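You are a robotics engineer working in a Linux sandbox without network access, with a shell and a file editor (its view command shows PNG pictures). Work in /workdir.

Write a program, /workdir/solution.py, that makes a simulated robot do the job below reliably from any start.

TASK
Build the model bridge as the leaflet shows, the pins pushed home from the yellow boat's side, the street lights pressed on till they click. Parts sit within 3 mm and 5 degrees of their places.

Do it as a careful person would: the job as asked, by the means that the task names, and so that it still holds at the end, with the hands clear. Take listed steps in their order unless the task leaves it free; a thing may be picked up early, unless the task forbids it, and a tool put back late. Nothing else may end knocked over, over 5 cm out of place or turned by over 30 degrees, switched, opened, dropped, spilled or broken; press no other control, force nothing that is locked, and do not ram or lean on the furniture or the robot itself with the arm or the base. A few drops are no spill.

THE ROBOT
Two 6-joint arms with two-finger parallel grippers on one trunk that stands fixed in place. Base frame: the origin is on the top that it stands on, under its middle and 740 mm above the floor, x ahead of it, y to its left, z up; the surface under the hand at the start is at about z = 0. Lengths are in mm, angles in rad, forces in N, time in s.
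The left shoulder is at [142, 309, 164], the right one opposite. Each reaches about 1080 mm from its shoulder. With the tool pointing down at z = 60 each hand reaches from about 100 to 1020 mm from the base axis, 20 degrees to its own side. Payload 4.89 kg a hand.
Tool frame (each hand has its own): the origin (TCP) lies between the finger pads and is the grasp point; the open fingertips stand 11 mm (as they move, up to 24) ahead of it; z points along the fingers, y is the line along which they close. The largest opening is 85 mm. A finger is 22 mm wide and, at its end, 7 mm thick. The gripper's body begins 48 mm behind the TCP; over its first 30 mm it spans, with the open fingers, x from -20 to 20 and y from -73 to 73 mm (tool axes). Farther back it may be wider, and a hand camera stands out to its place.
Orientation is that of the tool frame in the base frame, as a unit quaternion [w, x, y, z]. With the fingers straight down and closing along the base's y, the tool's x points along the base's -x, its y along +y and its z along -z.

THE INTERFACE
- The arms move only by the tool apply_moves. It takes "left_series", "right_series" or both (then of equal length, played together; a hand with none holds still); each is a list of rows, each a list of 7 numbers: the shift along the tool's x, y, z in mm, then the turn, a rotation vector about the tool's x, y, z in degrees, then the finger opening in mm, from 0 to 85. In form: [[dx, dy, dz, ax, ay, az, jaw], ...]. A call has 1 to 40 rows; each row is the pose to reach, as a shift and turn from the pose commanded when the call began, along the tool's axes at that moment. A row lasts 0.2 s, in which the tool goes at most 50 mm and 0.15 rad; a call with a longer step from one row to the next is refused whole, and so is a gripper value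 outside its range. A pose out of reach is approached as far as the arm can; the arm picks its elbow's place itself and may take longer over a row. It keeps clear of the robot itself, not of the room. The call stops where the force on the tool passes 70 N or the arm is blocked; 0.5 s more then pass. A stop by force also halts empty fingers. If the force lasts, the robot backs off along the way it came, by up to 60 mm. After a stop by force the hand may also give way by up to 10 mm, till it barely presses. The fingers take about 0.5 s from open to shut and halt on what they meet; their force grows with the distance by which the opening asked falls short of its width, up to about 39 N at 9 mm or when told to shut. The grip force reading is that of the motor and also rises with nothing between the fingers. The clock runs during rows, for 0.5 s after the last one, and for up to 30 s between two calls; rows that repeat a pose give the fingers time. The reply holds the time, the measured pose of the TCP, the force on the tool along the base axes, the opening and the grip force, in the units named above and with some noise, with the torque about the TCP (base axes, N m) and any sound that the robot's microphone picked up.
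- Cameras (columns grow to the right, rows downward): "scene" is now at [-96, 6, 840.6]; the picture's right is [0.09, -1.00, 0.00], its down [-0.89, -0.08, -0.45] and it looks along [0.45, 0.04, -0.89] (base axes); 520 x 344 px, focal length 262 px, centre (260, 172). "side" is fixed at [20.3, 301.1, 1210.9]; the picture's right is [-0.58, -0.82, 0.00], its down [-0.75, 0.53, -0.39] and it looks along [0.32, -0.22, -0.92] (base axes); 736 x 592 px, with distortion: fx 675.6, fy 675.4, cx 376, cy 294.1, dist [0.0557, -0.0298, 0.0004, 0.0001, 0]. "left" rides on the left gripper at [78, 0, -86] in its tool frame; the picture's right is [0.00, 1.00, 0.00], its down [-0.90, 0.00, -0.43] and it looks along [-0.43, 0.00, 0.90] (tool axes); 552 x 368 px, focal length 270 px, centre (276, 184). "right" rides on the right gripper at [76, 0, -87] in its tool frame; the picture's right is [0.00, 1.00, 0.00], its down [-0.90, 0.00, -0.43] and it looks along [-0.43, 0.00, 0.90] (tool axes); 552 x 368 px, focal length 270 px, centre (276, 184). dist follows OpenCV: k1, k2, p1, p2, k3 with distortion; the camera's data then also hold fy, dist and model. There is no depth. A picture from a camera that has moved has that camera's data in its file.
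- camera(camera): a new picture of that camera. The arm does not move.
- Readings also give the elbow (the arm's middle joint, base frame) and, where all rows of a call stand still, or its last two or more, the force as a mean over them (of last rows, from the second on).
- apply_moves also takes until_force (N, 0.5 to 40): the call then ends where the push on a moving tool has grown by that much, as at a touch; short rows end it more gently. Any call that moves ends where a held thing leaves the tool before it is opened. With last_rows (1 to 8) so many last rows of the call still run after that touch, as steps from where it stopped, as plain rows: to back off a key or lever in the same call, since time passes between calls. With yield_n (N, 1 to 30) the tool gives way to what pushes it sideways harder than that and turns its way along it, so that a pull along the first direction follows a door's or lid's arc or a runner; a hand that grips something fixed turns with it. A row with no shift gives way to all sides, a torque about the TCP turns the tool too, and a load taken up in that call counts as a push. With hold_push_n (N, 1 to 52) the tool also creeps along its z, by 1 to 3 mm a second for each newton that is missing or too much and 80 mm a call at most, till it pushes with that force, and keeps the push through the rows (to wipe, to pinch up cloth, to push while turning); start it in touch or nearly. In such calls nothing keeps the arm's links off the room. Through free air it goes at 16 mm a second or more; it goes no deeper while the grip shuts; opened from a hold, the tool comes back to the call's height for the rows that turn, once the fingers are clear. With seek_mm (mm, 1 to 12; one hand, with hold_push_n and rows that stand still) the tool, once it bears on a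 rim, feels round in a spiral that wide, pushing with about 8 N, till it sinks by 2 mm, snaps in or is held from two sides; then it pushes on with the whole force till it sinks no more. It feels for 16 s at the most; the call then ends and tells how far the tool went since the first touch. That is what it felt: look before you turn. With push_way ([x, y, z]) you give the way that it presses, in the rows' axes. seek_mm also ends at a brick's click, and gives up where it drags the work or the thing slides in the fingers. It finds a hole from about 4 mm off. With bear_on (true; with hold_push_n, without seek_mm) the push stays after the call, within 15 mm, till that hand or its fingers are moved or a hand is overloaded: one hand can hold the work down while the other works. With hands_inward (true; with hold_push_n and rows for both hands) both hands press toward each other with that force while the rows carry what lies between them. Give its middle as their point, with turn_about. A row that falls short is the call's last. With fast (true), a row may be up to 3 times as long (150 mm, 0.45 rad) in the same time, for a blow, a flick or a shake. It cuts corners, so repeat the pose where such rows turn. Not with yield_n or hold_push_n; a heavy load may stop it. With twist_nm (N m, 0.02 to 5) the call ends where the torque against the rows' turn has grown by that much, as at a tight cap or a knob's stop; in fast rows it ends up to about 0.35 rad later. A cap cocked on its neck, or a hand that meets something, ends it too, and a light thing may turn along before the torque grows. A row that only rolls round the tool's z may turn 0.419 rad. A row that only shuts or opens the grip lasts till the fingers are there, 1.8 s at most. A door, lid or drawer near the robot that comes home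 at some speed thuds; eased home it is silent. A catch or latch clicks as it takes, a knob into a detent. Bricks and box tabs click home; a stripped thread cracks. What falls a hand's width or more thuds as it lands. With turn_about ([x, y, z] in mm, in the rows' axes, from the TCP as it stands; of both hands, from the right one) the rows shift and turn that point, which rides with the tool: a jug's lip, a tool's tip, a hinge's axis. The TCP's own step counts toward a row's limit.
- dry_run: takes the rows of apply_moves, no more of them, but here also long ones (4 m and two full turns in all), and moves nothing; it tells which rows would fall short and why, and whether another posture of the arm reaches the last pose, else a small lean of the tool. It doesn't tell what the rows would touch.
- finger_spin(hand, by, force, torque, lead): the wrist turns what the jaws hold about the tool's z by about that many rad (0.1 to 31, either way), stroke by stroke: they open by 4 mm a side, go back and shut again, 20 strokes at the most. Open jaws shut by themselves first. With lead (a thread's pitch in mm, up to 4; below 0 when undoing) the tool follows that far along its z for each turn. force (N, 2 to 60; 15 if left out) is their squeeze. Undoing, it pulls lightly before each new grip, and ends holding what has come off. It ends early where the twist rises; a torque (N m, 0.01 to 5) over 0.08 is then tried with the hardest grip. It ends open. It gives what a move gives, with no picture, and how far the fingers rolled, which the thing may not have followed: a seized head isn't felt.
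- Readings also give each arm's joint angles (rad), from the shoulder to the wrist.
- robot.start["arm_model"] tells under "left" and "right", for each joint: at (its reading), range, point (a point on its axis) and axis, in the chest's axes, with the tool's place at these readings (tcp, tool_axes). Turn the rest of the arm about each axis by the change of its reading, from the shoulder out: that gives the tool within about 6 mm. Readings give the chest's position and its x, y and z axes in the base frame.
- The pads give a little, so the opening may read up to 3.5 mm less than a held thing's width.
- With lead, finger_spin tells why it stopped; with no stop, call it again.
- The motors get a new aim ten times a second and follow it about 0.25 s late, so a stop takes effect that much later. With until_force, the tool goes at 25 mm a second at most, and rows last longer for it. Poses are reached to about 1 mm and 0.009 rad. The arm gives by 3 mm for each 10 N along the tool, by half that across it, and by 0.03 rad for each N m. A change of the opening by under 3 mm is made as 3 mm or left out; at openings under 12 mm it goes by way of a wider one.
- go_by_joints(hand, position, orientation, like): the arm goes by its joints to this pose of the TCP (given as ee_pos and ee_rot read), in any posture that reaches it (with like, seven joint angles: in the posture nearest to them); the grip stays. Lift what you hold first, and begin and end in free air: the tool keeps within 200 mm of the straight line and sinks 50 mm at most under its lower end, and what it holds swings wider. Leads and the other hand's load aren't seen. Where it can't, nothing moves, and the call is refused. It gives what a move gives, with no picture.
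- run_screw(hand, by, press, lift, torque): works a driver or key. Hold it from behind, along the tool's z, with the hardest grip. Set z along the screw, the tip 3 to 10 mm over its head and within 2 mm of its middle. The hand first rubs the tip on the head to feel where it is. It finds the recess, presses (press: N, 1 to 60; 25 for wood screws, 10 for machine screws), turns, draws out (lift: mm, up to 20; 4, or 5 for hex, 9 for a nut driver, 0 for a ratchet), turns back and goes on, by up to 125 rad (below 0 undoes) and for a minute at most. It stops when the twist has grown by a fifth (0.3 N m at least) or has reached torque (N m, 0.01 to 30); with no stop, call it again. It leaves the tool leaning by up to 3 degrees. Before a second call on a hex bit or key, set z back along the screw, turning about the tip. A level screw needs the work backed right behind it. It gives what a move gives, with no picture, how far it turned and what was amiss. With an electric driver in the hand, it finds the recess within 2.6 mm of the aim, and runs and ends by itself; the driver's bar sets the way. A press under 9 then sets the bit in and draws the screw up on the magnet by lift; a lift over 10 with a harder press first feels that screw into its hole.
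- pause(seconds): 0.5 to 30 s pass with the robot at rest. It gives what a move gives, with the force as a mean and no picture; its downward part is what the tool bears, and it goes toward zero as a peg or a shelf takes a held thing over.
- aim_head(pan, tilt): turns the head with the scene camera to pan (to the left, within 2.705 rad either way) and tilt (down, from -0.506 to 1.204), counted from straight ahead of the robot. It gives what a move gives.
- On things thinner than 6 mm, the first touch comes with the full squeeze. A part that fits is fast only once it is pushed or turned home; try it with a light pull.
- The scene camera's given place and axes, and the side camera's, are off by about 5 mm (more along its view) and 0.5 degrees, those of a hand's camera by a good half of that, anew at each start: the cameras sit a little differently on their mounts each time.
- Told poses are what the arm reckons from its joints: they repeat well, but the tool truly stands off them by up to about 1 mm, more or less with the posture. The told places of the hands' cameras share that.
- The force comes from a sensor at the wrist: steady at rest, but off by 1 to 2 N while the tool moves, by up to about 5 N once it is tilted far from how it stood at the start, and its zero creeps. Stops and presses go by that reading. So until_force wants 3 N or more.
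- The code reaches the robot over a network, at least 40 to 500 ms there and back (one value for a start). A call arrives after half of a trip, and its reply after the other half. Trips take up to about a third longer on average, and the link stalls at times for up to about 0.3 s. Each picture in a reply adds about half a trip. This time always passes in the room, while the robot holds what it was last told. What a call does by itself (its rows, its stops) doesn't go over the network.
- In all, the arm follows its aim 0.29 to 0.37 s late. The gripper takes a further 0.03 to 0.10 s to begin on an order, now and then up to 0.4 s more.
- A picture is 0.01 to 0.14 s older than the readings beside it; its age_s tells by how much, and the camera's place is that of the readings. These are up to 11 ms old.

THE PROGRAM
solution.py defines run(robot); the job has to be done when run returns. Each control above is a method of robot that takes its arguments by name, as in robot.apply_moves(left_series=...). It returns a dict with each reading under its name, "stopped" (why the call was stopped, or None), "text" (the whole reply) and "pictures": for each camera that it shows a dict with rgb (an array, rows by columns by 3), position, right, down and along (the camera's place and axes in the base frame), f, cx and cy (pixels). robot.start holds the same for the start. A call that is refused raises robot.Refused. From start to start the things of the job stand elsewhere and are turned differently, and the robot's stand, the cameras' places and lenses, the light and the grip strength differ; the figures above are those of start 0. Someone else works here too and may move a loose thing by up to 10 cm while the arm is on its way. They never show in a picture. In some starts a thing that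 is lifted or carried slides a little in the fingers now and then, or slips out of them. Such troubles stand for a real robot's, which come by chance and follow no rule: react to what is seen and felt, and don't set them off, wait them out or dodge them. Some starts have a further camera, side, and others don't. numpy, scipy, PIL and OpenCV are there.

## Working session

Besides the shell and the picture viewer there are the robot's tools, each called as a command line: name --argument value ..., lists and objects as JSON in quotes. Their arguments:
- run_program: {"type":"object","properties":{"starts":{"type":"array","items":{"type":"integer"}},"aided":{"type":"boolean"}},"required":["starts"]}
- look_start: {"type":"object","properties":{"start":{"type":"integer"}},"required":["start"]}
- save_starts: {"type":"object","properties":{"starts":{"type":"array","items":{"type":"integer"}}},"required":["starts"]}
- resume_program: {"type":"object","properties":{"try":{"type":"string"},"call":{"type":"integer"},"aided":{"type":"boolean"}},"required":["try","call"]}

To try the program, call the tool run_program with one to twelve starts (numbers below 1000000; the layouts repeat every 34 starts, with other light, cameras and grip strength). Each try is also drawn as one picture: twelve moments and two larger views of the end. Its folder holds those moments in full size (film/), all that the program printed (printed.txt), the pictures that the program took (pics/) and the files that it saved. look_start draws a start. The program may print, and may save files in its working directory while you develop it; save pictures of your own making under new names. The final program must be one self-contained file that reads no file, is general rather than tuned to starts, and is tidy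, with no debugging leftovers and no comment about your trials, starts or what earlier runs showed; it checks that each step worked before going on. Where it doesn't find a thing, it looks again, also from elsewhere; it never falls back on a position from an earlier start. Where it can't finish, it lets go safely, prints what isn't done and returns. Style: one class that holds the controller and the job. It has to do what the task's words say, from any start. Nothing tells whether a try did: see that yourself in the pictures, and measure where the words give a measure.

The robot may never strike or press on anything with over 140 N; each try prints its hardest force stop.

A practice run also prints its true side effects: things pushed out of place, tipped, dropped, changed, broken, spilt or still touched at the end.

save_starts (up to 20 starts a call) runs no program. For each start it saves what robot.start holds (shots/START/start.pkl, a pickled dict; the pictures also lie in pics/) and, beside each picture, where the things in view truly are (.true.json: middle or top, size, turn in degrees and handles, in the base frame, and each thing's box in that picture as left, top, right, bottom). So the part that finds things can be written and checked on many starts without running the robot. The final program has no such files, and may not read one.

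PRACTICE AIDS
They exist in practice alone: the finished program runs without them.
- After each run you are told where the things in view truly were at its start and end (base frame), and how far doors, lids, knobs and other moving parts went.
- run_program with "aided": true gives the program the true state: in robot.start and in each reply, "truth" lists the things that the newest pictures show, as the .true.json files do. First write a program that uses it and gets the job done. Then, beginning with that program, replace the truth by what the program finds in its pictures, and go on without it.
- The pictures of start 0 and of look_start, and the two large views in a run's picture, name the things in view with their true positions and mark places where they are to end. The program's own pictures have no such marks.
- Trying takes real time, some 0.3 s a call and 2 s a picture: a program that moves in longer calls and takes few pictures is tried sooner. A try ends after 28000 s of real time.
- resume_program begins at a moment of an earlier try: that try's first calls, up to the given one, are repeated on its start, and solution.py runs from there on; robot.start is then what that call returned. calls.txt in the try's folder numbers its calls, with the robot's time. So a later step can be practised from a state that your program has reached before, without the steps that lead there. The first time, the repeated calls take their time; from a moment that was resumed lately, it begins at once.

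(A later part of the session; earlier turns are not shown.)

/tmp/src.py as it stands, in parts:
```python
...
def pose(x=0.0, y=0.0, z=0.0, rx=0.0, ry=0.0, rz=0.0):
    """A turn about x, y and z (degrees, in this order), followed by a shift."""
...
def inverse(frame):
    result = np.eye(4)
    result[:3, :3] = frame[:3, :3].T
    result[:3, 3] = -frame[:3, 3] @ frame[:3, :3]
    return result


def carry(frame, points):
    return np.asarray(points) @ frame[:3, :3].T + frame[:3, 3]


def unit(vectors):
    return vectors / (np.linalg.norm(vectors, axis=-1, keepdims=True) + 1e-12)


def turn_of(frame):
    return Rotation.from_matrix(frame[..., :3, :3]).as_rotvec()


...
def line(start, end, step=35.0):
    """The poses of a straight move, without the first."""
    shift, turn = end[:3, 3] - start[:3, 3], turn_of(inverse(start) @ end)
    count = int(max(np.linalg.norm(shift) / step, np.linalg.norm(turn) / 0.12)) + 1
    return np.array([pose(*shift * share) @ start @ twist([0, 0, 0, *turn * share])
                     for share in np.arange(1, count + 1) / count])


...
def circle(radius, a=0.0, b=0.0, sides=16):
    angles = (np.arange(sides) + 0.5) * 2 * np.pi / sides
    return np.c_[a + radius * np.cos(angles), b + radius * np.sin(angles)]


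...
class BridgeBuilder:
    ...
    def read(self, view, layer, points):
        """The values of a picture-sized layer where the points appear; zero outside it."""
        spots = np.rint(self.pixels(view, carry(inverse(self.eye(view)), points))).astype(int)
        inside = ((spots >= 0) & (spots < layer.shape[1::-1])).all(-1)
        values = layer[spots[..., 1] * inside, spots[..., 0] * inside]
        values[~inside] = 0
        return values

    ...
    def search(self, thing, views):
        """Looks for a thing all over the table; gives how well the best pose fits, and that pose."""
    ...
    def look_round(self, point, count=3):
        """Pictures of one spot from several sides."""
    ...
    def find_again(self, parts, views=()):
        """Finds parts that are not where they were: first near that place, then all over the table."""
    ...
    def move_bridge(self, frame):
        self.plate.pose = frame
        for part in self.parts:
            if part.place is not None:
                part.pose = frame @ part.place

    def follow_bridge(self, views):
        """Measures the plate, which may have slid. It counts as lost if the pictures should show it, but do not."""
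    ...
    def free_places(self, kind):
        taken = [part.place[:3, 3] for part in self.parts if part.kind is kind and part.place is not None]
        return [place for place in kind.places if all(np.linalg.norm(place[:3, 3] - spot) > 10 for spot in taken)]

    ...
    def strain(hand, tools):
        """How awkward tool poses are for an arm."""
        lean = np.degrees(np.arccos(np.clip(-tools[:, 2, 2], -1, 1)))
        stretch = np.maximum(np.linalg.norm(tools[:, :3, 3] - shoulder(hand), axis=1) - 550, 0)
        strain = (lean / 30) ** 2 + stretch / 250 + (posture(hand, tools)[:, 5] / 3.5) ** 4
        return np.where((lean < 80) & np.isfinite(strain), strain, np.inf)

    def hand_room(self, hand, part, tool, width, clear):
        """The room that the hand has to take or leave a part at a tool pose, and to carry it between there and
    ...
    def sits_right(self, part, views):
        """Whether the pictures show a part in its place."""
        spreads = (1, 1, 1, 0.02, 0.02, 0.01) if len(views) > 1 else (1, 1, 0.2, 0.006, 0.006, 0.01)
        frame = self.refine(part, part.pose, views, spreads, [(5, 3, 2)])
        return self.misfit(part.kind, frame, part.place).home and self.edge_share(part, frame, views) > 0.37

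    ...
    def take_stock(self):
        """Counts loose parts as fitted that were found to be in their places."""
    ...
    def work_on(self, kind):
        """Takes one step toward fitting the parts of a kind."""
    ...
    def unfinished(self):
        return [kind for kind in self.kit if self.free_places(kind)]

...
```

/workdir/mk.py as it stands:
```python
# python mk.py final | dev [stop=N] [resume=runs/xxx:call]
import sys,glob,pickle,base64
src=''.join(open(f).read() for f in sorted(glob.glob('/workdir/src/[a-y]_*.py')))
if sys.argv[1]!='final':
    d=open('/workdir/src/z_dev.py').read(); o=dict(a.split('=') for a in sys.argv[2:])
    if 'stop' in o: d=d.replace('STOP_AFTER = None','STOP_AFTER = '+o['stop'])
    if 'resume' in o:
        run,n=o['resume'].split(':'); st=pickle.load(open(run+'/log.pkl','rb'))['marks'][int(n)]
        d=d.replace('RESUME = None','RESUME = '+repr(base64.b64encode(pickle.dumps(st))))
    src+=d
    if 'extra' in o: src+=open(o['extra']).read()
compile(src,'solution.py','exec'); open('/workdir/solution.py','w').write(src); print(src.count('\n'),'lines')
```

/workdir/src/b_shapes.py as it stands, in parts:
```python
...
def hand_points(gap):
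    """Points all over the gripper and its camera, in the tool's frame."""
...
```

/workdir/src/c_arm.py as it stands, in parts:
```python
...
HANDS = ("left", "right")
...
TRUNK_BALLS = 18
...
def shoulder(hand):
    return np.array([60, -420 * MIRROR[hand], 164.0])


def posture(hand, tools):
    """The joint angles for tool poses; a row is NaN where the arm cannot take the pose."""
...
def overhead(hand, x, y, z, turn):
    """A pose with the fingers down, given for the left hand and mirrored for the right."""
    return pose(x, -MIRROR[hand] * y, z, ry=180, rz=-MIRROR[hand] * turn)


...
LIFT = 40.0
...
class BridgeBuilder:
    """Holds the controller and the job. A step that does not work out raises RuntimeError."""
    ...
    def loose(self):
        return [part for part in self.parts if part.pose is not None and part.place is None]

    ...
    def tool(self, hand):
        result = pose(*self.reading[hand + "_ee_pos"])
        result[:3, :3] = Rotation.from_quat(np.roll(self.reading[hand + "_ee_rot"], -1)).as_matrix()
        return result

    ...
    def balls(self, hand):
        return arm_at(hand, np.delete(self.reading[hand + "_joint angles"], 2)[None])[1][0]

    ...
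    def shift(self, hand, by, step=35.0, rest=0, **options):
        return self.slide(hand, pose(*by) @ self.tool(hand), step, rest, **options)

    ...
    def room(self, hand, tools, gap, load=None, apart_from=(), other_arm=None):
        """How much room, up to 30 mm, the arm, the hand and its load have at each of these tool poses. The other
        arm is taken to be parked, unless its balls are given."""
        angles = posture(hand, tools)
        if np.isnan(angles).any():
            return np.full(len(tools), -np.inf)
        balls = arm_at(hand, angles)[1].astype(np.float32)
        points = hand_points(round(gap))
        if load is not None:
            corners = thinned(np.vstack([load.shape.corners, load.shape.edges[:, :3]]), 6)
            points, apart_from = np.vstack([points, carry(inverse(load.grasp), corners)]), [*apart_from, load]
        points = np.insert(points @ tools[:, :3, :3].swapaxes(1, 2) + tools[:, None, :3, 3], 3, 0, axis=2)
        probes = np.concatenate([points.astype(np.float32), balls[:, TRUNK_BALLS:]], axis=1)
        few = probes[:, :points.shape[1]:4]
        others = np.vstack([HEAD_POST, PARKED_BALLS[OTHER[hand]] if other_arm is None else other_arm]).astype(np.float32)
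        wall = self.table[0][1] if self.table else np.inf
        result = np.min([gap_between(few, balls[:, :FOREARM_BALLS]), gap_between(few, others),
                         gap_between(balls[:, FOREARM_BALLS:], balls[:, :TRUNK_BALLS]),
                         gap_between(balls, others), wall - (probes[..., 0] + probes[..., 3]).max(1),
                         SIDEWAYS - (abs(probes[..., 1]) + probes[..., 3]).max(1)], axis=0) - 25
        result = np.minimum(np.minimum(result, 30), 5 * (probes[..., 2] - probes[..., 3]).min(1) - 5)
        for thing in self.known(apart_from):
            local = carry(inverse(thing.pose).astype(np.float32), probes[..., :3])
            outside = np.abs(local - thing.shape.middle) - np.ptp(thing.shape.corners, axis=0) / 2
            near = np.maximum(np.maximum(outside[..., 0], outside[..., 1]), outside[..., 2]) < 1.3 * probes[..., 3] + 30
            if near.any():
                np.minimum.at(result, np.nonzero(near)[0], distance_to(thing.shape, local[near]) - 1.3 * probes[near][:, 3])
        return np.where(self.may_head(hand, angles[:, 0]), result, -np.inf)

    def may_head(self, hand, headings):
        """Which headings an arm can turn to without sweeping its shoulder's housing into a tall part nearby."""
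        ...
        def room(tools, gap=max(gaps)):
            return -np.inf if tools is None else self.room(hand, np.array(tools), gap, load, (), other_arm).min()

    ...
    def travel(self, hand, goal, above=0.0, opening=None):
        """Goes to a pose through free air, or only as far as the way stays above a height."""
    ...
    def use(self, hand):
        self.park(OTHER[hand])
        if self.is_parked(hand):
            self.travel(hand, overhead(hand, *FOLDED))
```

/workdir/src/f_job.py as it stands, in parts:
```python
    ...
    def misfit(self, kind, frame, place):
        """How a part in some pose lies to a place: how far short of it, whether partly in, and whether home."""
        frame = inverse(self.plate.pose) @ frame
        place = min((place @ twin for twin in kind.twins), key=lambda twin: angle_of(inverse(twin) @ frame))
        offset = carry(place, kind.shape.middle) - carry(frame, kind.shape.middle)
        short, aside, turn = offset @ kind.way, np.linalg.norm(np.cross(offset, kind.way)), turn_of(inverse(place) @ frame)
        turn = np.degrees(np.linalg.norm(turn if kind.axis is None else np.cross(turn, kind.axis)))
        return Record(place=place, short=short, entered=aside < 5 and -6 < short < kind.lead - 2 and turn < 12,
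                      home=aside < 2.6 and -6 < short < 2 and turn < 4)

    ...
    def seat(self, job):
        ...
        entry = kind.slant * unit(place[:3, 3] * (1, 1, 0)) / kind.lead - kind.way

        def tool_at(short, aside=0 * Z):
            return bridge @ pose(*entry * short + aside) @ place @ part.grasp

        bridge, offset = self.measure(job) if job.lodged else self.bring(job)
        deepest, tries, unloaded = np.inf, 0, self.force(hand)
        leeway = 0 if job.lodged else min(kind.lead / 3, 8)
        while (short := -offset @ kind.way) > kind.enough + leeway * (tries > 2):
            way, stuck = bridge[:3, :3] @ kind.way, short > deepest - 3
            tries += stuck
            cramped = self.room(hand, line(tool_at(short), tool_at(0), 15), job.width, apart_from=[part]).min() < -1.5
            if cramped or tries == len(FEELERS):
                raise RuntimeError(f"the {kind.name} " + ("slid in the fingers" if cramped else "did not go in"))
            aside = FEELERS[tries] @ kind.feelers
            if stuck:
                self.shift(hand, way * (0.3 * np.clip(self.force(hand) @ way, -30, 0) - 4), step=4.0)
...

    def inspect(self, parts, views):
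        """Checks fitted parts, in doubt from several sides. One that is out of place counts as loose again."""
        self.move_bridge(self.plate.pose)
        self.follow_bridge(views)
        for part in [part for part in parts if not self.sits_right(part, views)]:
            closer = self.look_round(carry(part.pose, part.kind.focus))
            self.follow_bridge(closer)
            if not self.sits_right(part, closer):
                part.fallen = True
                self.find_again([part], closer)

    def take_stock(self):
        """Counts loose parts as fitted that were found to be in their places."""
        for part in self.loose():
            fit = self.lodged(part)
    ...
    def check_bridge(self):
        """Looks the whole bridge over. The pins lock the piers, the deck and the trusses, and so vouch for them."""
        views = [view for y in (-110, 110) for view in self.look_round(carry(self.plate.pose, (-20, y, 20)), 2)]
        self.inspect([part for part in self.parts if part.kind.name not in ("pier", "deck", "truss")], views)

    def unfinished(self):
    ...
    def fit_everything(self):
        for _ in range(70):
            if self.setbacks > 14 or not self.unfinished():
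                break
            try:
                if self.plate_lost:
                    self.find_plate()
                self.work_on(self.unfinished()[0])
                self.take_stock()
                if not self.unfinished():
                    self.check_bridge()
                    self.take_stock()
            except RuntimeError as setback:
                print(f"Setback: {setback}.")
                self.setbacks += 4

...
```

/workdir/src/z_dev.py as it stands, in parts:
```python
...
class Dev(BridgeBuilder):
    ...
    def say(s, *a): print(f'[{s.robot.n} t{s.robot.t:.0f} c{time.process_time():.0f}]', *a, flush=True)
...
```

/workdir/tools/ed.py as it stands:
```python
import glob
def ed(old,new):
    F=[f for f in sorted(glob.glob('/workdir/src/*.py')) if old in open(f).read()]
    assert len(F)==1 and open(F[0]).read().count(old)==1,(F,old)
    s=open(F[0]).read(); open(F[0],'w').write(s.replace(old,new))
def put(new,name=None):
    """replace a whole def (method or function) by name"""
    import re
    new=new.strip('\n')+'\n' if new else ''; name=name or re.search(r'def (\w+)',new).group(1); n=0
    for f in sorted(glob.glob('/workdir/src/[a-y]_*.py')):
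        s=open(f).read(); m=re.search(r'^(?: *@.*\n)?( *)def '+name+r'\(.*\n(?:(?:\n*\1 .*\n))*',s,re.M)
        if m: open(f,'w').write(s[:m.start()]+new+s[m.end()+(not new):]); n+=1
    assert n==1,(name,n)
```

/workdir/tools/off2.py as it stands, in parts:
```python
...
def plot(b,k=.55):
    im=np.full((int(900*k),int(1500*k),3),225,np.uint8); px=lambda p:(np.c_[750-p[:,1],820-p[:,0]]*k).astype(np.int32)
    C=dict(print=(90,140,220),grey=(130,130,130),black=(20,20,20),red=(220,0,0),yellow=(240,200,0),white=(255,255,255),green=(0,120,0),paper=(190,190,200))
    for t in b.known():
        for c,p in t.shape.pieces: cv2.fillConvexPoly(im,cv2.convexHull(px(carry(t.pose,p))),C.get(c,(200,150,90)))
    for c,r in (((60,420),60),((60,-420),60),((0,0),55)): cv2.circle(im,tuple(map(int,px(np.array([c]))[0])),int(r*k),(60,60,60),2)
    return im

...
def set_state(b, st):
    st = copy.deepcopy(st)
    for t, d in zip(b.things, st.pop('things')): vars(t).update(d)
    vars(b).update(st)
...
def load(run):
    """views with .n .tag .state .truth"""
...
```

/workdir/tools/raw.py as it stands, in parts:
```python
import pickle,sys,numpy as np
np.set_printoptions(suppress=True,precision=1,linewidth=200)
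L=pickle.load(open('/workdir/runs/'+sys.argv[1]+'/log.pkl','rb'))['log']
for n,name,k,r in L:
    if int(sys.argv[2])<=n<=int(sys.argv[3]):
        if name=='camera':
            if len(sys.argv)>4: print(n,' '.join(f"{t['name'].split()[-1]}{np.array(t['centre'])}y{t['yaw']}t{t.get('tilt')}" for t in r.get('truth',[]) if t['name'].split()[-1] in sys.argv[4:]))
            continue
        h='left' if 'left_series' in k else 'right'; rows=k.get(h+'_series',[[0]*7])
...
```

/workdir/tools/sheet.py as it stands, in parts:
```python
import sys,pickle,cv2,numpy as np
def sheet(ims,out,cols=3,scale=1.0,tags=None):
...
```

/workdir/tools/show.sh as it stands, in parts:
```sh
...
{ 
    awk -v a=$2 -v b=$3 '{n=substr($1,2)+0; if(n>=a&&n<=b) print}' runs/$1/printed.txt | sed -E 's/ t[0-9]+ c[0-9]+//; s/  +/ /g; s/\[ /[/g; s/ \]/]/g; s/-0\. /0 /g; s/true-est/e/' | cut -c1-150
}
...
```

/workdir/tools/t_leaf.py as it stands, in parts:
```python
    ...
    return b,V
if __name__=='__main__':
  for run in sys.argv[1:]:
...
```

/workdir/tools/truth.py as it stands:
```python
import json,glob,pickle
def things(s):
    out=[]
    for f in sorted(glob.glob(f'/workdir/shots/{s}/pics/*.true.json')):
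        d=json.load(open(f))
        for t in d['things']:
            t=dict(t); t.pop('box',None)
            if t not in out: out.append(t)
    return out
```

```bash
cd /workdir; python tools/raw.py 023_start25 225 680 pin truss | grep -E "pin|truss" | awk '{k=$0; sub(/^[0-9]+ /,"",k); gsub(/t[0-9]+/,"",k); if(k!=p) print $1, k; p=k}' | sed 's/\.//g; s/  */ /g' | cut -c1-170 | tail -22; grep JOB runs/023_start25/printed.txt | cut -c1-110 | tail -11
```

```text
225 truss[286 115 80]y900 truss[344 115 80]y900 pin[308 68 51]y-900 pin[ 268 -381 7]y-950 pin[ 413 -170 7]y-50
231 truss[287 115 80]y900 truss[345 115 80]y900 pin[309 68 51]y-900 pin[ 268 -381 7]y-950 pin[ 413 -170 7]y-50
248 truss[287 115 80]y900 truss[345 115 80]y900 pin[309 68 51]y-900 pin[ 268 -381 7]y-950 pin[225 114 51]y-890
253 truss[287 115 80]y900 truss[345 115 80]y900 pin[309 68 51]y-900 pin[ 268 -381 7]y-950 pin[251 114 52]y-890
258 truss[287 115 80]y900 truss[345 115 80]y900 pin[309 68 51]y-900 pin[ 268 -381 7]y-950 pin[308 115 51]y-900
265 truss[287 115 80]y900 truss[345 115 80]y900 pin[309 68 51]y-900 pin[ 268 -381 7]y-950 pin[309 115 51]y-900
289 truss[287 115 80]y900 truss[345 115 80]y900 pin[309 68 51]y-900 pin[217 161 57]y-890 pin[309 115 51]y-900
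296 truss[287 115 80]y900 truss[345 115 80]y900 pin[310 68 51]y-900 pin[251 161 51]y-900 pin[310 115 51]y-900
303 truss[289 115 81]y900 truss[347 115 81]y900 pin[306 69 51]y-900 pin[310 162 53]y-900 pin[309 115 52]y-900
309 truss[288 115 80]y900 truss[347 115 80]y900 pin[305 69 51]y-900 pin[311 161 51]y-900 pin[309 115 51]y-900
378 truss[288 115 80]y900 truss[346 115 80]y900 pin[305 69 51]y-900 pin[311 161 51]y-900 pin[309 115 51]y-900
381 truss[288 115 80]y900 truss[347 115 80]y900 pin[305 69 51]y-900 pin[311 161 51]y-900 pin[309 115 51]y-900
404 truss[287 115 80]y900 truss[346 115 80]y900 pin[305 69 51]y-900 pin[310 161 51]y-900 pin[308 115 51]y-900
407 truss[288 115 80]y900 truss[347 115 80]y900 pin[305 69 51]y-900 pin[310 161 51]y-900 pin[309 115 51]y-900
436 truss[287 115 80]y890 truss[347 115 80]y900 pin[304 69 51]y-900 pin[310 161 51]y-900 pin[308 115 51]y-900
467 truss[287 115 80]y900 truss[347 115 80]y900 pin[304 69 51]y-900 pin[310 161 51]y-900 pin[308 115 51]y-900
474 truss[287 115 80]y900 truss[347 114 80]y900 pin[304 69 51]y-900 pin[310 160 51]y-900 pin[308 114 51]y-900
509 truss[287 115 80]y900 truss[347 115 80]y900 pin[304 69 51]y-900 pin[310 160 51]y-900 pin[308 115 51]y-900
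547 truss[287 115 80]y900 truss[347 114 80]y900 pin[304 69 51]y-900 pin[310 160 51]y-900 pin[308 114 51]y-900
570 truss[287 115 80]y900 truss[347 114 80]y900 pin[304 69 51]y-900 pin[310 160 51]y-900 pin[308 115 51]y-900
575 truss[287 115 80]y900 truss[347 114 80]y900 pin[304 68 51]y-900 pin[310 160 51]y-900 pin[308 114 51]y-900
[266 t564 c29] JOB pin left from [ 242.7 -379.8    8.9][ 0.   4.1 -4.7] to place[-33.6  46.   51. ][0. 0. 0.] 
[320 t685 c31] JOB brace right from [ 612.  -287.6    0. ][   0.     0.  -165.4] to place[  0. -68. 114.][  0.
[351 t749 c31] JOB brace left from [ 148.2 -238.5    0. ][ 0.   0.  69.9] to place[  0.   0. 114.][  0.   0. 1
[382 t814 c33] JOB brace left from [124.7 -39.6   0. ][   0.     0.  -102.7] to place[  0.  68. 114.][0. 0. 0.
[408 t858 c34] JOB ramp right from [475.9 -42.4   0. ][   0.     0.  -143.2] to place[   0.  -161.3   16. ][  
[445 t928 c35] JOB ramp right from [ 601.6 -198.4    0. ][   0.     0.  -129.1] to place[  0.  161.3  16. ][0.
[478 t983 c37] JOB street light left from [325.2 483.1   0. ][   0.     0.  -151.1] to place[ 57. 172.  16.][ 
[510 t1052 c39] JOB street light right from [ 446.4 -254.1    0. ][  0.    0.  136.7] to place[  57. -172.   1
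[548 t1129 c41] JOB street light right from [ 375.6 -322.1    0. ][  0.   0. -31.] to place[ -57. -172.   16.]
[576 t1177 c45] JOB None
[627 t1332 c49] JOB None
```

```bash
cd /workdir; source tools/show.sh; python tools/raw.py 023_start25 289 309; brief 023_start25 285 309; for r in 51 61; do grep -A1 "sits False" runs/023_start$r/printed.txt | cut -c1-150; done
```

```text
290 3 [11.6 -0.3  8.6] {} [185.1, 161.0, 68.8] [-0.3, -0.2, 0.2] 17.8 
291 2 [-0.1  0.6 -0.4] {} [185.5, 159.8, 69.0] [-0.2, 0.2, 0.2] 17.8 
292 2 [-0.6 -0.5 -0.3] {} [184.3, 160.6, 69.1] [-0.6, -0.5, 0.6] 17.8 
293 7 [20.5 -0.1  4. ] {'until_force': 4} [193.1, 160.3, 68.4] [0.1, -0.5, 0.5] 17.8 stopped in row 5 (left hand): the force on the tool changed by as much as w
294 7 [ 4.4 -0.1  0.9] {} [197.6, 160.2, 68.6] [-0.5, -0.5, 0.4] 17.8 
295 3 [ 7.5 -0.3  0.9] {'until_force': 4} [205.0, 160.8, 69.4] [-0.9, -0.9, -0.1] 17.8 
297 2 [ 0.4  0.4 -2.8] {} [205.1, 160.2, 71.5] [-0.4, 0.3, -1.3] 17.8 
298 2 [-0.1 -0.2 -0.7] {} [205.1, 160.2, 72.3] [-0.7, -0.3, -1.2] 17.8 
299 20 [58.4 -1.2 11.9] {'until_force': 4} [251.1, 161.1, 71.5] [-0.2, 0.3, -0.9] 17.8 stopped in row 18 (left hand): the force on the tool changed by as much as 
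300 7 [ 4.4 -0.1  0.9] {} [254.3, 161.2, 71.5] [-4.1, 0.2, -2.5] 17.8 
301 3 [-0.1 -0.2  0.5] {} [255.3, 161.0, 71.6] [0.3, -0.3, -2.1] 17.8 
302 4 [9.3 0.2 1.8] {'until_force': 4} [264.6, 161.7, 71.3] [-1.2, -0.9, -1.7] 17.8 
304 3 [ 0.8 -0.   0.2] {} [265.1, 160.9, 71.7] [-1.0, -0.1, -1.5] 17.8 
305 3 [ 0.8 -0.   0.2] {} [265.7, 161.0, 71.3] [-1.7, -1.1, -1.3] 17.8 
306 3 [ 0.8 -0.   0.2] {} [265.9, 161.2, 71.6] [-4.1, -1.4, -1.5] 17.8 
307 3 [0. 0. 0.] {} [267.1, 160.8, 72.6] [-0.4, 0.0, 0.4] 27.4 
308 7 [  0.5   0.8 -60. ] {} [256.2, 161.2, 130.9] [0.5, -0.4, -0.2] 27.4 
[285] picked True moved [-0.8 0.4 -0.1][0. 0. -0.1] e [-0.3 0.6 -0.] y-0.2 t4 gap 17.8
 o [-90.2 0 6.2] e[-0.7 0.6 -0.2] y0.0 t4
[295] s -1.1 F [-0.9 -0.9 -0.1] o [-58.6 0 -2.7] e[1.6 0.5 2.7] y-0.2 t5
[302] s -1.2 F [-1.2 -0.9 -1.7] o [1.1 0.2 -0.7] e[1.6 0.5 2.7] y-0.2 t5
[306] home went 1.3 F 3.8
[309] bridge [1.5 0.3 0.][0. 0. -0.4]
[309] sits False pin [0. 0. 0.][0. 0. 0.] 0.0 e [1.2 0. 0.] y0.4 t0
[284 t607 c73]   sits False pin [ 0.7 -0.1 -0. ][-0.  0. -0.] 0.0 true-est [1.9 2.3 0. ] yaw 0.1 tilt 4
[294 t637 c73]   sits True pin [ 1.7  0.3 -0.3][-0.   0.2  0.1] 0.79 true-est [2.  2.3 0. ] yaw 0.1 tilt 4
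--
[351 t759 c87]   sits False pin [0. 0. 0.][0. 0. 0.] 0.0 true-est [1.6 1.1 0. ] yaw 0.1 tilt 22
[359 t779 c87]   sits True pin [0.7 0.7 0. ][-0.   0.1  0.1] 0.7 true-est [2.4 0.6 0. ] yaw 0.1 tilt 22
[266 t623 c38]   sits False pin [0. 0. 0.][0. 0. 0.] 0.0 true-est [1.  0.4 0. ] yaw -0.1 tilt 0
[274 t644 c38]   sits True pin [ 0.8 -0.1  0.1][-0.   0.1 -0.2] 0.87 true-est [1.4 0.2 0. ] yaw -0.0 tilt 0
--
[310 t730 c39]   sits False pin [0. 0. 0.][0. 0. 0.] 0.0 true-est [-0.3 -0.4  0. ] yaw -0.1 tilt 0
[318 t751 c39]   sits True pin [ 1.3 -0.5 -0.4][-0.   0.1  0. ] 0.8 true-est [-0.4 -0.5  0. ] yaw -0.1 tilt 0
```

```bash
cd /workdir; cat tools/why.py; cat > /tmp/a.py <<'E'
exec(open('/workdir/tools/off2.py').read())
b,V=load('runs/023_start25'); set_state(b,b.L['marks'][576]); b.reading=[r for n,_,_,r in b.L['log'] if n==576][0]
print([np.degrees(b.reading[h+'_joint angles']).round() for h in HANDS])
p=b.loose()[0]; print(p.pose[:3,3])
for h in HANDS:
    R=[]
    for g in p.kind.grasps:
        T=p.pose@g.frame
        if np.isfinite(b.strain(h,T[None])[0]): R.append((b.hand_room(h,p,T,g.width,pose(z=LIFT)@T)[0],b.room(h,T[None],g.width,apart_from=[p])[0],T[:3,3].round(),T[:3,2].round(2),np.degrees(posture(h,T[None])[0]).round()))
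    R.sort(key=lambda r:-r[1]); print(h,len(R)); [print(*r) for r in R[:5]]
    print(np.degrees(np.radians(np.arange(-160,161,10)))[b.may_head(h,np.radians(np.arange(-160,161,10)))][[0,-1]])
cv2.imwrite('/tmp/o.png',plot(b)[...,::-1])
E
OMP_NUM_THREADS=1 python /tmp/a.py
```

```text
import sys; A=sys.argv[1:]; sys.argv=sys.argv[:1]
exec(open('tools/t_plan.py').read())
b,V=load('runs/'+A[0]); set_state(b,b.L['marks'][int(A[1])]); b.reading=[r for n,_,_,r in b.L['log'] if n==int(A[1])][0]
print([np.round(b.reading[h+'_joint angles'],1) for h in HANDS])
for p in [x for x in b.loose() if x.kind is b.unfinished()[0]]:
  print(p.kind.name,small(p.pose)); out=[]
  for i,g in enumerate(p.kind.grasps):
    T=p.pose@g.frame
    for h in HANDS:
        s=b.strain(h,T[None])[0]
        if np.isfinite(s): out.append((round(float(b.hand_room(h,p,T,g.width,pose(z=LIFT)@T)[0]),1),round(float(b.room(h,T[None],g.width,apart_from=[p])[0]),1),h[0],i,round(float(s),1)))
  print(sorted(out)[::-1][:14])
cv2.imwrite('/tmp/o.png',plot(b)[...,::-1])
[array([154., -30.,   0., 103.,  73.,  89.,  -1.]), array([ 20.,   5.,   0., 126., 107.,  64.,  45.])]
[167.17 447.13   0.  ]
left 28
-inf 0.46730804443359375 [185. 447.  26.] [-0.82  0.   -0.57] [-29.   6. 145. 100. 114. -18.]
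-inf 0.23751068115234375 [183. 456.  26.] [-0.71 -0.41 -0.57] [-49.   6. 145.  97. 106. -11.]
-inf -0.066619873046875 [181. 455.  28.] [-0.61 -0.35 -0.71] [-51.  -5. 150. 102. 105. -15.]
-inf -1.1587448120117188 [181. 455.  28.] [-0.61 -0.35 -0.71] [-51.  -5. 150. 102. 105. 165.]
-inf -2.4637069702148438 [181. 447.  28.] [-0.71  0.   -0.71] [-32.  -5. 151. 106. 112. -24.]
[-60. 160.]
right 38
-inf -4.601814270019531 [177. 447.  29.] [-0.57  0.   -0.82] [65. 73. 21. 78. 59. 60.]
-inf -5.1087188720703125 [179. 440.  28.] [-0.61  0.35 -0.71] [ 62.  59.  60. 120.  45.  92.]
-inf -5.548652648925781 [177. 447.  29.] [-0.57  0.   -0.82] [  65.   73.   21.   78.   59. -120.]
-inf -6.7821502685546875 [175. 442.  29.] [-0.5   0.29 -0.82] [ 64.  58.  57. 118.  55.  95.]
-inf -9.734504699707031 [179. 440.  28.] [-0.61  0.35 -0.71] [ 62.  59.  60. 120.  45. -88.]
[-160.  160.]
```

```bash
cd /workdir; cat > /tmp/e.py <<'E'
import sys; sys.path.insert(0,'tools')
from ed import *
ed('''        points = np.insert(points @ tools[:, :3, :3].swapaxes(1, 2) + tools[:, None, :3, 3], 3, 0, axis=2)
        probes = np.concatenate([points.astype(np.float32), balls[:, TRUNK_BALLS:]], axis=1)
        few = probes[:, :points.shape[1]:4]
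''','''        placed = (points @ tools[:, :3, :3].swapaxes(1, 2) + tools[:, None, :3, 3]).astype(np.float32)
        probes = np.concatenate([np.insert(placed, 3, 0, axis=2), balls[:, TRUNK_BALLS:]], axis=1)
        few = np.insert(placed[:, ::4], 3, -np.clip(points[::4, 2], 0, 10), axis=2)
''')
ed('''        arm is taken to be parked, unless its balls are given."""''','''        arm is taken to be parked, unless its balls are given. The robot itself is given a wider berth, though less
        so by the fingertips."""''')
put('''
    def inspect(self, parts, views):
        """Checks fitted parts, in doubt from several sides. One that is out of place counts as loose again."""
        self.move_bridge(self.plate.pose)
        self.follow_bridge(views)
        closer = []
        for part in parts:
            if part.place is not None and not self.sits_right(part, views) and not self.sits_right(part, closer):
                closer = self.look_round(carry(part.pose, part.kind.focus))
                self.follow_bridge(closer)
                if not self.sits_right(part, closer):
                    part.fallen = True
                    self.find_again([part], closer)
''')
E
python /tmp/e.py; OMP_NUM_THREADS=1 python /tmp/a.py; for f in runs/019_* runs/022_* runs/023_*; do grep -E "sits .* pin" $f/printed.txt | tail -3; done | sed -E 's/.*pin \[ */ /; s/\]\[.*true-est \[ */ /' | awk '{print $1, $4}' | sort -n | awk '{printf "%s/%s ", $1,$2}'
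```

```text
[array([154., -30.,   0., 103.,  73.,  89.,  -1.]), array([ 20.,   5.,   0., 126., 107.,  64.,  45.])]
[167.17 447.13   0.  ]
left 28
8.5 8.5 [183. 456.  26.] [-0.71 -0.41 -0.57] [-49.   6. 145.  97. 106. -11.]
8.5 8.5 [185. 447.  26.] [-0.82  0.   -0.57] [-29.   6. 145. 100. 114. -18.]
7.7040863037109375 8.5 [181. 455.  28.] [-0.61 -0.35 -0.71] [-51.  -5. 150. 102. 105. 165.]
3.7167205810546875 8.5 [181. 455.  28.] [-0.61 -0.35 -0.71] [-51.  -5. 150. 102. 105. -15.]
6.3842010498046875 7.536293029785156 [181. 447.  28.] [-0.71  0.   -0.71] [-32.  -5. 151. 106. 112. -24.]
[-60. 160.]
right 38
-inf 5.00390625 [177. 447.  29.] [-0.57  0.   -0.82] [65. 73. 21. 78. 59. 60.]
-inf 4.451347351074219 [177. 447.  29.] [-0.57  0.   -0.82] [  65.   73.   21.   78.   59. -120.]
-1.1458358764648438 1.8942184448242188 [179. 440.  28.] [-0.61  0.35 -0.71] [ 62.  59.  60. 120.  45.  92.]
-inf 0.26549530029296875 [179. 440.  28.] [-0.61  0.35 -0.71] [ 62.  59.  60. 120.  45. -88.]
-inf -2.8174285888671875 [175. 442.  29.] [-0.5   0.29 -0.82] [ 64.  58.  57. 118.  55.  95.]
[-160.  160.]
-1.1/-1.2 -1./-0.1 -1./-0.4 -0.9/-0.4 -0.9/-1. -0.9/0.6 -0.8/-0.2 -0.8/0. -0.8/0.1 -0.8/0.4 -0.8/0.6 -0.7/-0.5 -0.7/-0.5 -0.7/-0.6 -0.7/-1. -0.7/0. -0.7/0.7 -0.6/-0.1 -0.6/-0.5 -0.6/-0.5 -0.5/-0.1 -0.5/-0.1 -0.5/-0.5 -0.5/-0.6 -0.5/-0.9 -0.5/0. -0.5/0.4 -0.4/-0. -0.4/-0.7 -0.4/-0.7 -0.4/0. -0.4/0.3 -0.4/0.6 -0.3/-1. -0.3/-1.5 -0.3/0.7 -0.2/-0.9 -0.1/-0.8 -0.1/0.1 -0.1/0.4 -0./0.4 0./-0.7 0./1.2 0.1/-0.1 0.1/-0.8 0.2/-0.1 0.2/-0.5 0.2/-0.5 0.2/-0.8 0.2/0.6 0.2/0.6 0.2/0.7 0.2/0.8 0.2/0.9 0.2/1.1 0.3/-0.4 0.3/-1. 0.3/0. 0.4/-0.1 0.4/-0.2 0.4/-0.4 0.4/-1.3 0.4/0.6 0.6/-0.1 0.6/-0.7 0.7/-1.3 0.7/0.2 0.8/-0.1 0.8/-0.2 0.8/-0.9 0.8/0.2 0.8/0.5 0.8/0.7 0.8/1.4 0.9/0.1 0.9/0.1 1./-1.2 1./1. 1.1/-0. 1.1/-0.3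 1.1/-1.4 1.1/0.5 1.1/0.8 1.1/1.6 1.2/0. 1.2/1.1 
```

```bash
cd /workdir; cat > /tmp/e.py <<'E'
import sys; sys.path.insert(0,'tools')
from ed import *
ed('home=aside < 2.6 and -6 < short < 2 and turn < 4','home=aside < 2.6 and -6 < short < 1.7 and turn < 4')
ed('''kind.enough + leeway * (tries > 2):''','''kind.enough + leeway * (tries > 2) or job.lodged and deepest == np.inf:''')
ed('''                self.work_on(self.unfinished()[0])
                self.take_stock()
                if not self.unfinished():
''','''                kind = self.unfinished()[0]
                self.work_on(kind)
                self.take_stock()
                if not self.unfinished() or kind.name == "pin" and not self.free_places(kind):
''')
ed('''        self.inspect([part for part in self.parts if part.kind.name not in ("pier", "deck", "truss")], views)''',
'''        self.inspect([part for part in self.parts
                      if part.place is not None and part.kind.name not in ("pier", "deck", "truss")], views)''')
E
python /tmp/e.py; cat > tools/x_pull.py <<'E'

class Puller(Dev):
    """practice only: leaves the first pin 5 mm proud and hides that from the first check"""
    done_ = 0
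    def push_home(s, hand, way, unloaded):
        super().push_home(hand, way, unloaded)
        if not s.done_: s.done_ = 1; s.shift(hand, -5 * way, step=2.0, rest=2); s.say('PULLED')
    def inspect(s, parts, views):
        if s.done_ == 1: s.done_ = 2; return
        super().inspect(parts, views)
Dev = Puller
E
python mk.py dev resume=runs/023_start25:576
```

```text
1842 lines
```

resume_program --try "023_start25" --call 576 --aided true

```text
start 25: the program ran to its end; ended at 1451 s after 132 calls; force stops 0; side effects: none; picture: runs/024_start25/film.png
truly, at the start (base frame, mm): grey pier middle [79.0, 233.0, 24.0], turned 149.0 degrees; grey pier middle [268.0, 626.0, 24.0], turned 99.0 degrees; black road deck middle [489.0, 165.0, 9.0], turned -97.0 degrees; red truss middle [501.0, 435.0, 52.0], turned -90.0 degrees; red truss middle [453.0, 435.0, 52.0], turned -90.0 degrees; yellow-headed pin middle [321.0, -178.0, 13.0], turned -98.0 degrees; yellow-headed pin middle [268.0, -381.0, 7.0], turned -95.0 degrees; yellow-headed pin middle [413.0, -170.0, 7.0], turned -5.0 degrees; white cross brace middle [148.0, -238.0, 9.0], turned -20.0 degrees; white cross brace middle [612.0, -287.0, 9.0], turned -76.0 degrees; white cross brace middle [125.0, -39.0, 9.0], turned 167.0 degrees; black ramp middle [601.0, -198.0, 22.0], turned -39.0 degrees; black ramp middle [476.0, -42.0, 22.0], turned -53.0 degrees; green street light middle [167.0, 448.0, 44.0], turned 77.0 degrees; green street light middle [325.0, 483.0, 44.0], turned 70.0 degrees; green street light middle [446.0, -253.0, 44.0], turned 58.0 degrees
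truly, at the end (base frame, mm): grey pier middle [318.0, 210.0, 40.0], turned -90.0 degrees; grey pier middle [316.0, 20.0, 40.0], turned 90.0 degrees; black road deck middle [318.0, 114.0, 51.0], turned -90.0 degrees; red truss middle [287.0, 115.0, 80.0], turned 90.0 degrees; red truss middle [347.0, 114.0, 80.0], turned 90.0 degrees; yellow-headed pin middle [304.0, 68.0, 51.0], turned -90.0 degrees; yellow-headed pin middle [310.0, 160.0, 51.0], turned -90.0 degrees; yellow-headed pin middle [308.0, 114.0, 51.0], turned -90.0 degrees; white cross brace middle [317.0, 115.0, 123.0], turned 90.0 degrees; white cross brace middle [317.0, 47.0, 123.0], turned -90.0 degrees; white cross brace middle [317.0, 182.0, 123.0], turned -90.0 degrees; black ramp middle [318.0, 276.0, 38.0], turned 90.0 degrees; black ramp middle [316.0, -47.0, 38.0], turned -90.0 degrees; green street light middle [261.0, 288.0, 60.0], turned 101.0 degrees; green street light middle [375.0, 287.0, 60.0], turned -168.0 degrees; green street light middle [373.0, -57.0, 60.0], turned -50.0 degrees
```

```bash
cd /workdir; source tools/show.sh; cut -c1-200 runs/024_start25/printed.txt | sed -E 's/ t[0-9]+ c[0-9]+//; s/  +/ /g' | head -50
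```

```text
[0] JOB street light left from [167.2 447.1 0. ][ 0. 0. -150.1] to place[-57. 172. 16.][ 0. 0. -120.] grasp [-8.2 4.7 28.8][180. 35. 150.] room 3.0
[17] picked True moved [ 0.7 -0.3 0. ][0. 0. 0.] true-est [0.6 1. 0. ] yaw -42.9 tilt 0 gap 20.4
 ! 18 ["left hand out of reach, approached as far as the arm can: row 1 (row 1: the arm would meet the robot's body; short by 8.0 mm and 0.0 rad)"]
Setback: the left arm did not get where it was sent.
 ! 19 ["left hand out of reach, approached as far as the arm can: row 1 (row 1: the arm would meet the robot's body; short by 10.0 mm and 0.0 rad)"]
 ! 20 ["left hand out of reach, approached as far as the arm can: row 3 (row 3: the arm would meet the robot's body; short by 29.0 mm and 0.0 rad)"]
 ! 21 ["left hand out of reach, approached as far as the arm can: row 3 (row 3: the arm would meet the robot's body; short by 29.0 mm and 0.0 rad)"]
 ! 22 ["left hand out of reach, approached as far as the arm can: row 3 (row 3: the arm would meet the robot's body; short by 29.0 mm and 0.0 rad)"]
 ! 23 ["left hand out of reach, approached as far as the arm can: row 3 (row 3: the arm would meet the robot's body; short by 30.0 mm and 0.0 rad)"]
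 ! 24 ["left hand out of reach, approached as far as the arm can: row 3 (row 3: the arm would meet the robot's body; short by 29.0 mm and 0.0 rad)"]
 ! 25 ["left hand out of reach, approached as far as the arm can: row 3 (row 3: the arm would meet the robot's body; short by 30.0 mm and 0.0 rad)"]
[27] FIND AGAIN [('street light', array([167.3, 446.8, 2.9]))]
[32] search street light 0.71 [167.5 447. 0. ][ 0. 0. -108.2]
[33] JOB street light left from [167.5 447. 0. ][ 0. 0. -108.2] to place[-57. 172. 16.][ 0. 0. -90.] grasp [-4.7 8.2 28.8][180. 35. 120.] room 3.0
[43] picked True moved [1.2 0. 0. ][0. 0. 0.] true-est [0.8 1.1 0. ] yaw 3.2 tilt 0 gap 20.7
 ! 44 ["left hand out of reach, approached as far as the arm can: row 2 (row 2: the arm would meet the robot's body; short by 12.0 mm and 0.0 rad)"]
Setback: the left arm did not get where it was sent.
 ! 45 ["left hand out of reach, approached as far as the arm can: row 1 (row 1: the arm would meet the robot's body; short by 10.0 mm and 0.0 rad)"]
 ! 46 ["left hand out of reach, approached as far as the arm can: row 3 (row 3: the arm would meet the robot's body; short by 24.0 mm and 0.0 rad)"]
 ! 47 ["left hand out of reach, approached as far as the arm can: row 3 (row 3: the arm would meet the robot's body; short by 24.0 mm and 0.0 rad)"]
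 ! 48 ["left hand out of reach, approached as far as the arm can: row 3 (row 3: the arm would meet the robot's body; short by 24.0 mm and 0.0 rad)"]
 ! 49 ["left hand out of reach, approached as far as the arm can: row 2 (row 2: the arm would meet the robot's body; short by 26.0 mm and 0.0 rad)"]
 ! 50 ["left hand out of reach, approached as far as the arm can: row 3 (row 3: the arm would meet the robot's body; short by 21.0 mm and 0.0 rad)"]
[53] grip [ 0. 0. -0.3][-0. 0.1 -0. ] true-est [1.1 1.7 1.4] yaw 0.1 tilt 91 fits 0.8
[57] feel short -1.5 F [-2.7 0.6 -2.5]
[59] FIND AGAIN [('street light', array([299.1, 524. , 40.5]))]
[67] search street light 0.72 [242. 605.6 10.5][-180. 89.2 -152.3]
[68] JOB street light left from [242. 605.6 10.5][-180. 89.2 -152.3] to table[310. 594. 0.][ 0. 0. -30.] grasp [-17.8 0. 25.6][180. -55. 0.] room 5.0
[81] picked True moved [ 0. 0.4 -0.5][0.2 0. 0. ] true-est [ 0.6 -0. 0.1] yaw 0.5 tilt 91 gap 20.4
[85] grip [0.5 0.1 0.2][ 0.3 -0.1 -0. ] true-est [ 0. 0.7 -0.1] yaw -15.3 tilt 0 fits 0.62
[87] feel short -0.1 F [-0.7 -1.5 1.8]
[89] JOB street light left from [310.3 594.3 0. ][ 0. 0. -30.] to place[-57. 172. 16.][ 0. 0. 30.] grasp [ 9.5 -0. 28.8][180. -35. 180.] room 3.0
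[100] picked True moved [-0.6 -0.2 0. ][0. 0. 0.] true-est [ 0.4 -0.4 0. ] yaw -15.0 tilt 0 gap 20.0
[103] grip [0.7 0.3 0. ][-0.5 -3. -0.1] true-est [ 0.4 -0.2 -0.1] yaw -18.4 tilt 3 fits 0.6
[103] offset [-1.5 -0.5 24. ]
[114] feel short 1.4 F [-2. -0.2 6.7]
[115] grip [-0.3 -0. 0.1][ 0. -0.2 0. ] true-est [ 0.2 0.1 -0.3] yaw -17.8 tilt 0 fits 0.57
[115] offset [-0.4 0.2 1.3]
 ! 116 ['heard: snap']
[116] press went [ 0.6 0.5 -1.6] F [-4.2 0.1 25.1] None
[120] sits True street light [-0.1 0.1 0. ][-0.1 0. 0. ] 0.58 true-est [0.4 1.3 0. ] yaw -18.7 tilt 0
[129] sits True pin [-0.6 -0.8 -0.2][-0. -0.2 -0. ] 0.66 true-est [-5.6 -1. 0. ] yaw 0.4 tilt 0
[129] sits True pin [-1.5 -0.8 0.2][ 0. -0.1 -0. ] 0.85 true-est [-1.9 -1. 0. ] yaw 0.4 tilt 0
[129] sits True pin [-0.6 -0.9 -0.2][ 0.1 -0.3 0. ] 0.85 true-est [-0.2 -1. 0. ] yaw 0.4 tilt 0
[129] sits True brace [0.1 0.5 0. ][-0.6 -0.1 -0.1] 0.94 true-est [-0. 0. 0.] yaw 0.4 tilt 0
[129] sits True brace [-0.2 -0.8 -0.5][ 0.1 -0.1 -0. ] 0.95 true-est [-0.5 -1. 0. ] yaw 0.4 tilt 0
[129] sits True brace [ 0. 0.2 -0.1][-0.2 0. -0. ] 0.94 true-est [0.4 0. 0. ] yaw 0.4 tilt 0
[129] sits True ramp [0.4 1.1 0.1][ 0.3 0.6 -0.2] 0.8 true-est [ 0.1 -0.7 0. ] yaw 0.4 tilt 0
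[129] sits True ramp [-0.5 0.4 -0. ][1.6 0.2 0.4] 0.77 true-est [-0.1 -0.2 0. ] yaw 0.4 tilt 0
[129] sits True street light [ 0. -0.1 0.3][-0. 0.1 -0. ] 0.64 true-est [114.1 -0.3 0. ] yaw -19.6 tilt 0
```

```bash
cd /workdir; cat > tools/x_keep.py <<'E'

import re
def run(robot):
    b = BridgeBuilder(robot); R = np.random.default_rng(1); out = []
    for hand in HANDS: b.shift(hand, max(0, 360 - b.tool(hand)[2, 3]) * Z)
    b.use('left'); b.travel('left', overhead('left', 400, 420, 300, 0))
    while len(out) < 420:
        az = R.uniform(-110, 70); z = R.choice([R.uniform(15, 40), R.uniform(15, 200)]); tilt = R.choice([0, R.uniform(0, 58), R.uniform(30, 58)]); gap = R.choice([20, 20, 60])
        O = pose(rz=az + R.uniform(-90, 90)) @ pose(ry=180 + tilt) @ pose(rz=R.choice([0, 180, R.uniform(0, 360)]))
        T = np.array([pose(60 + r * np.cos(np.radians(az)), 420 + r * np.sin(np.radians(az)), z) @ O for r in [260, 230, *range(210, 74, -4)]])
        ok = ~np.isnan(posture('left', T)[:, 0]); T = T[ok]
        if len(T) < 12 or not ok[-8]: continue
        T = np.concatenate([[pose(z=150) @ T[0]], T])
        steps = inverse(b.aim['left']) @ T
        rows = np.c_[steps[:, :3, 3], np.degrees(turn_of(steps)), np.full(len(T), gap)]
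        try: r = robot.dry_run(left_series=rows.tolist())
        except robot.Refused as e: print(e); break
        out.append((T, gap, r['text']))
        if len(out) < 3: print(r['text'][:600])
    pickle.dump(out, open('keep.pkl', 'wb'))
E
python mk.py dev extra=tools/x_keep.py
```

```text
1862 lines
```

run_program --starts '[0]' --aided true

```text
start 0: the program ran to its end; ended at 107 s after 426 calls; force stops 0; side effects: none; picture: runs/025_start0/film.png
truly, at the start (base frame, mm): grey pier middle [172.0, 295.0, 24.0], turned -173.0 degrees; grey pier middle [357.0, 526.0, 24.0], turned -116.0 degrees; black road deck middle [453.0, 53.0, 9.0], turned -94.0 degrees; red truss middle [495.0, 338.0, 52.0], turned -92.0 degrees; red truss middle [447.0, 340.0, 52.0], turned -92.0 degrees; yellow-headed pin middle [157.0, -111.0, 7.0], turned 54.0 degrees; yellow-headed pin middle [404.0, -292.0, 7.0], turned -163.0 degrees; yellow-headed pin middle [329.0, -449.0, 7.0], turned -136.0 degrees; white cross brace middle [135.0, -220.0, 9.0], turned -120.0 degrees; white cross brace middle [496.0, -334.0, 9.0], turned 12.0 degrees; white cross brace middle [619.0, -453.0, 9.0], turned 155.0 degrees; black ramp middle [450.0, -166.0, 22.0], turned -105.0 degrees; black ramp middle [625.0, -274.0, 22.0], turned -10.0 degrees; green street light middle [357.0, 345.0, 44.0], turned 75.0 degrees; green street light middle [294.0, 319.0, 44.0], turned 50.0 degrees; green street light middle [448.0, -461.0, 44.0], turned 72.0 degrees
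truly, at the end (base frame, mm): grey pier middle [172.0, 295.0, 24.0], turned -173.0 degrees; grey pier middle [357.0, 526.0, 24.0], turned -116.0 degrees; black road deck middle [453.0, 53.0, 9.0], turned -94.0 degrees; red truss middle [495.0, 338.0, 52.0], turned -92.0 degrees; red truss middle [447.0, 340.0, 52.0], turned -92.0 degrees; yellow-headed pin middle [157.0, -111.0, 7.0], turned 54.0 degrees; yellow-headed pin middle [404.0, -292.0, 7.0], turned -163.0 degrees; yellow-headed pin middle [329.0, -449.0, 7.0], turned -136.0 degrees; white cross brace middle [135.0, -220.0, 9.0], turned -120.0 degrees; white cross brace middle [496.0, -334.0, 9.0], turned 12.0 degrees; white cross brace middle [619.0, -453.0, 9.0], turned 155.0 degrees; black ramp middle [450.0, -166.0, 22.0], turned -105.0 degrees; black ramp middle [625.0, -274.0, 22.0], turned -10.0 degrees; green street light middle [357.0, 345.0, 44.0], turned 75.0 degrees; green street light middle [294.0, 319.0, 44.0], turned 50.0 degrees; green street light middle [448.0, -461.0, 44.0], turned 72.0 degrees
left hand would fall short: row 25, 26, 27, 28, 29, 30, 31, 32, 33, 34, 35, 36, 37 (row 25: the arm would meet the robot's body; short by 5.0 mm and 0.0 rad; no clear posture reaches the last pose from here)
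left hand would fall short: row 21, 22, 23, 24, 25, 26, 27, 28, 29, 30, 31, 32, 33, 34, 35, 36, 37 (row 21: the arm would meet the robot's body; short by 6.0 mm and 0.0 rad; no clear posture reaches the last pose from here)
```

```bash
cd /workdir; cat > tools/t_keep.py <<'E'
exec(open('/workdir/tools/off2.py').read())
import re
D=[]
for T,gap,txt in pickle.load(open('runs/025_start0/keep.pkl','rb')):
    m=re.search(r"\(row (\d+): the arm would meet the robot's body; short by ([\d.]+)",txt)
    if m and int(m[1])>4:
        i=int(m[1])-1; out=unit((T[i,:3,3]-shoulder('left'))*(1,1,0)); D.append((pose(*out*float(m[2]))@T[i],gap,float(m[2])))
if __name__=='__main__':
  print(len(D),np.percentile([d[2] for d in D],[0,50,90,100]))
  im=np.full((700,900,3),255,np.uint8)
  for T,gap,_ in D:
    p=carry(T,hand_points(gap))-shoulder('left')*(1,1,0); r=np.hypot(p[:,0],p[:,1]); own=hand_points(gap)
    for a,z,o in zip(r,p[:,2],own):
        if a<200 and 0<z<340: im[int(690-2*z),int(a*2)]=(0,0,0) if o[0]<34 and o[0]>-38 else (0,0,255)
    r=np.linalg.norm((T[:3,3]-shoulder('left'))[:2]); tilt=np.degrees(np.arccos(-T[2,2]))
    cv2.circle(im,(int(450+2*r),int(690-2*T[2,3])),2,(int(255-4*tilt),0,int(4*tilt)),-1)
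  for x in range(0,201,50): cv2.line(im,(2*x,690),(2*x,699),0); cv2.line(im,(450+2*x,690),(450+2*x,699),0)
  for z in range(0,340,50): cv2.putText(im,str(z),(0,690-2*z),0,.4,0)
  cv2.imwrite('/tmp/o.png',im)
E
python tools/t_keep.py
```

```text
325 [3. 5. 7. 7.]
```

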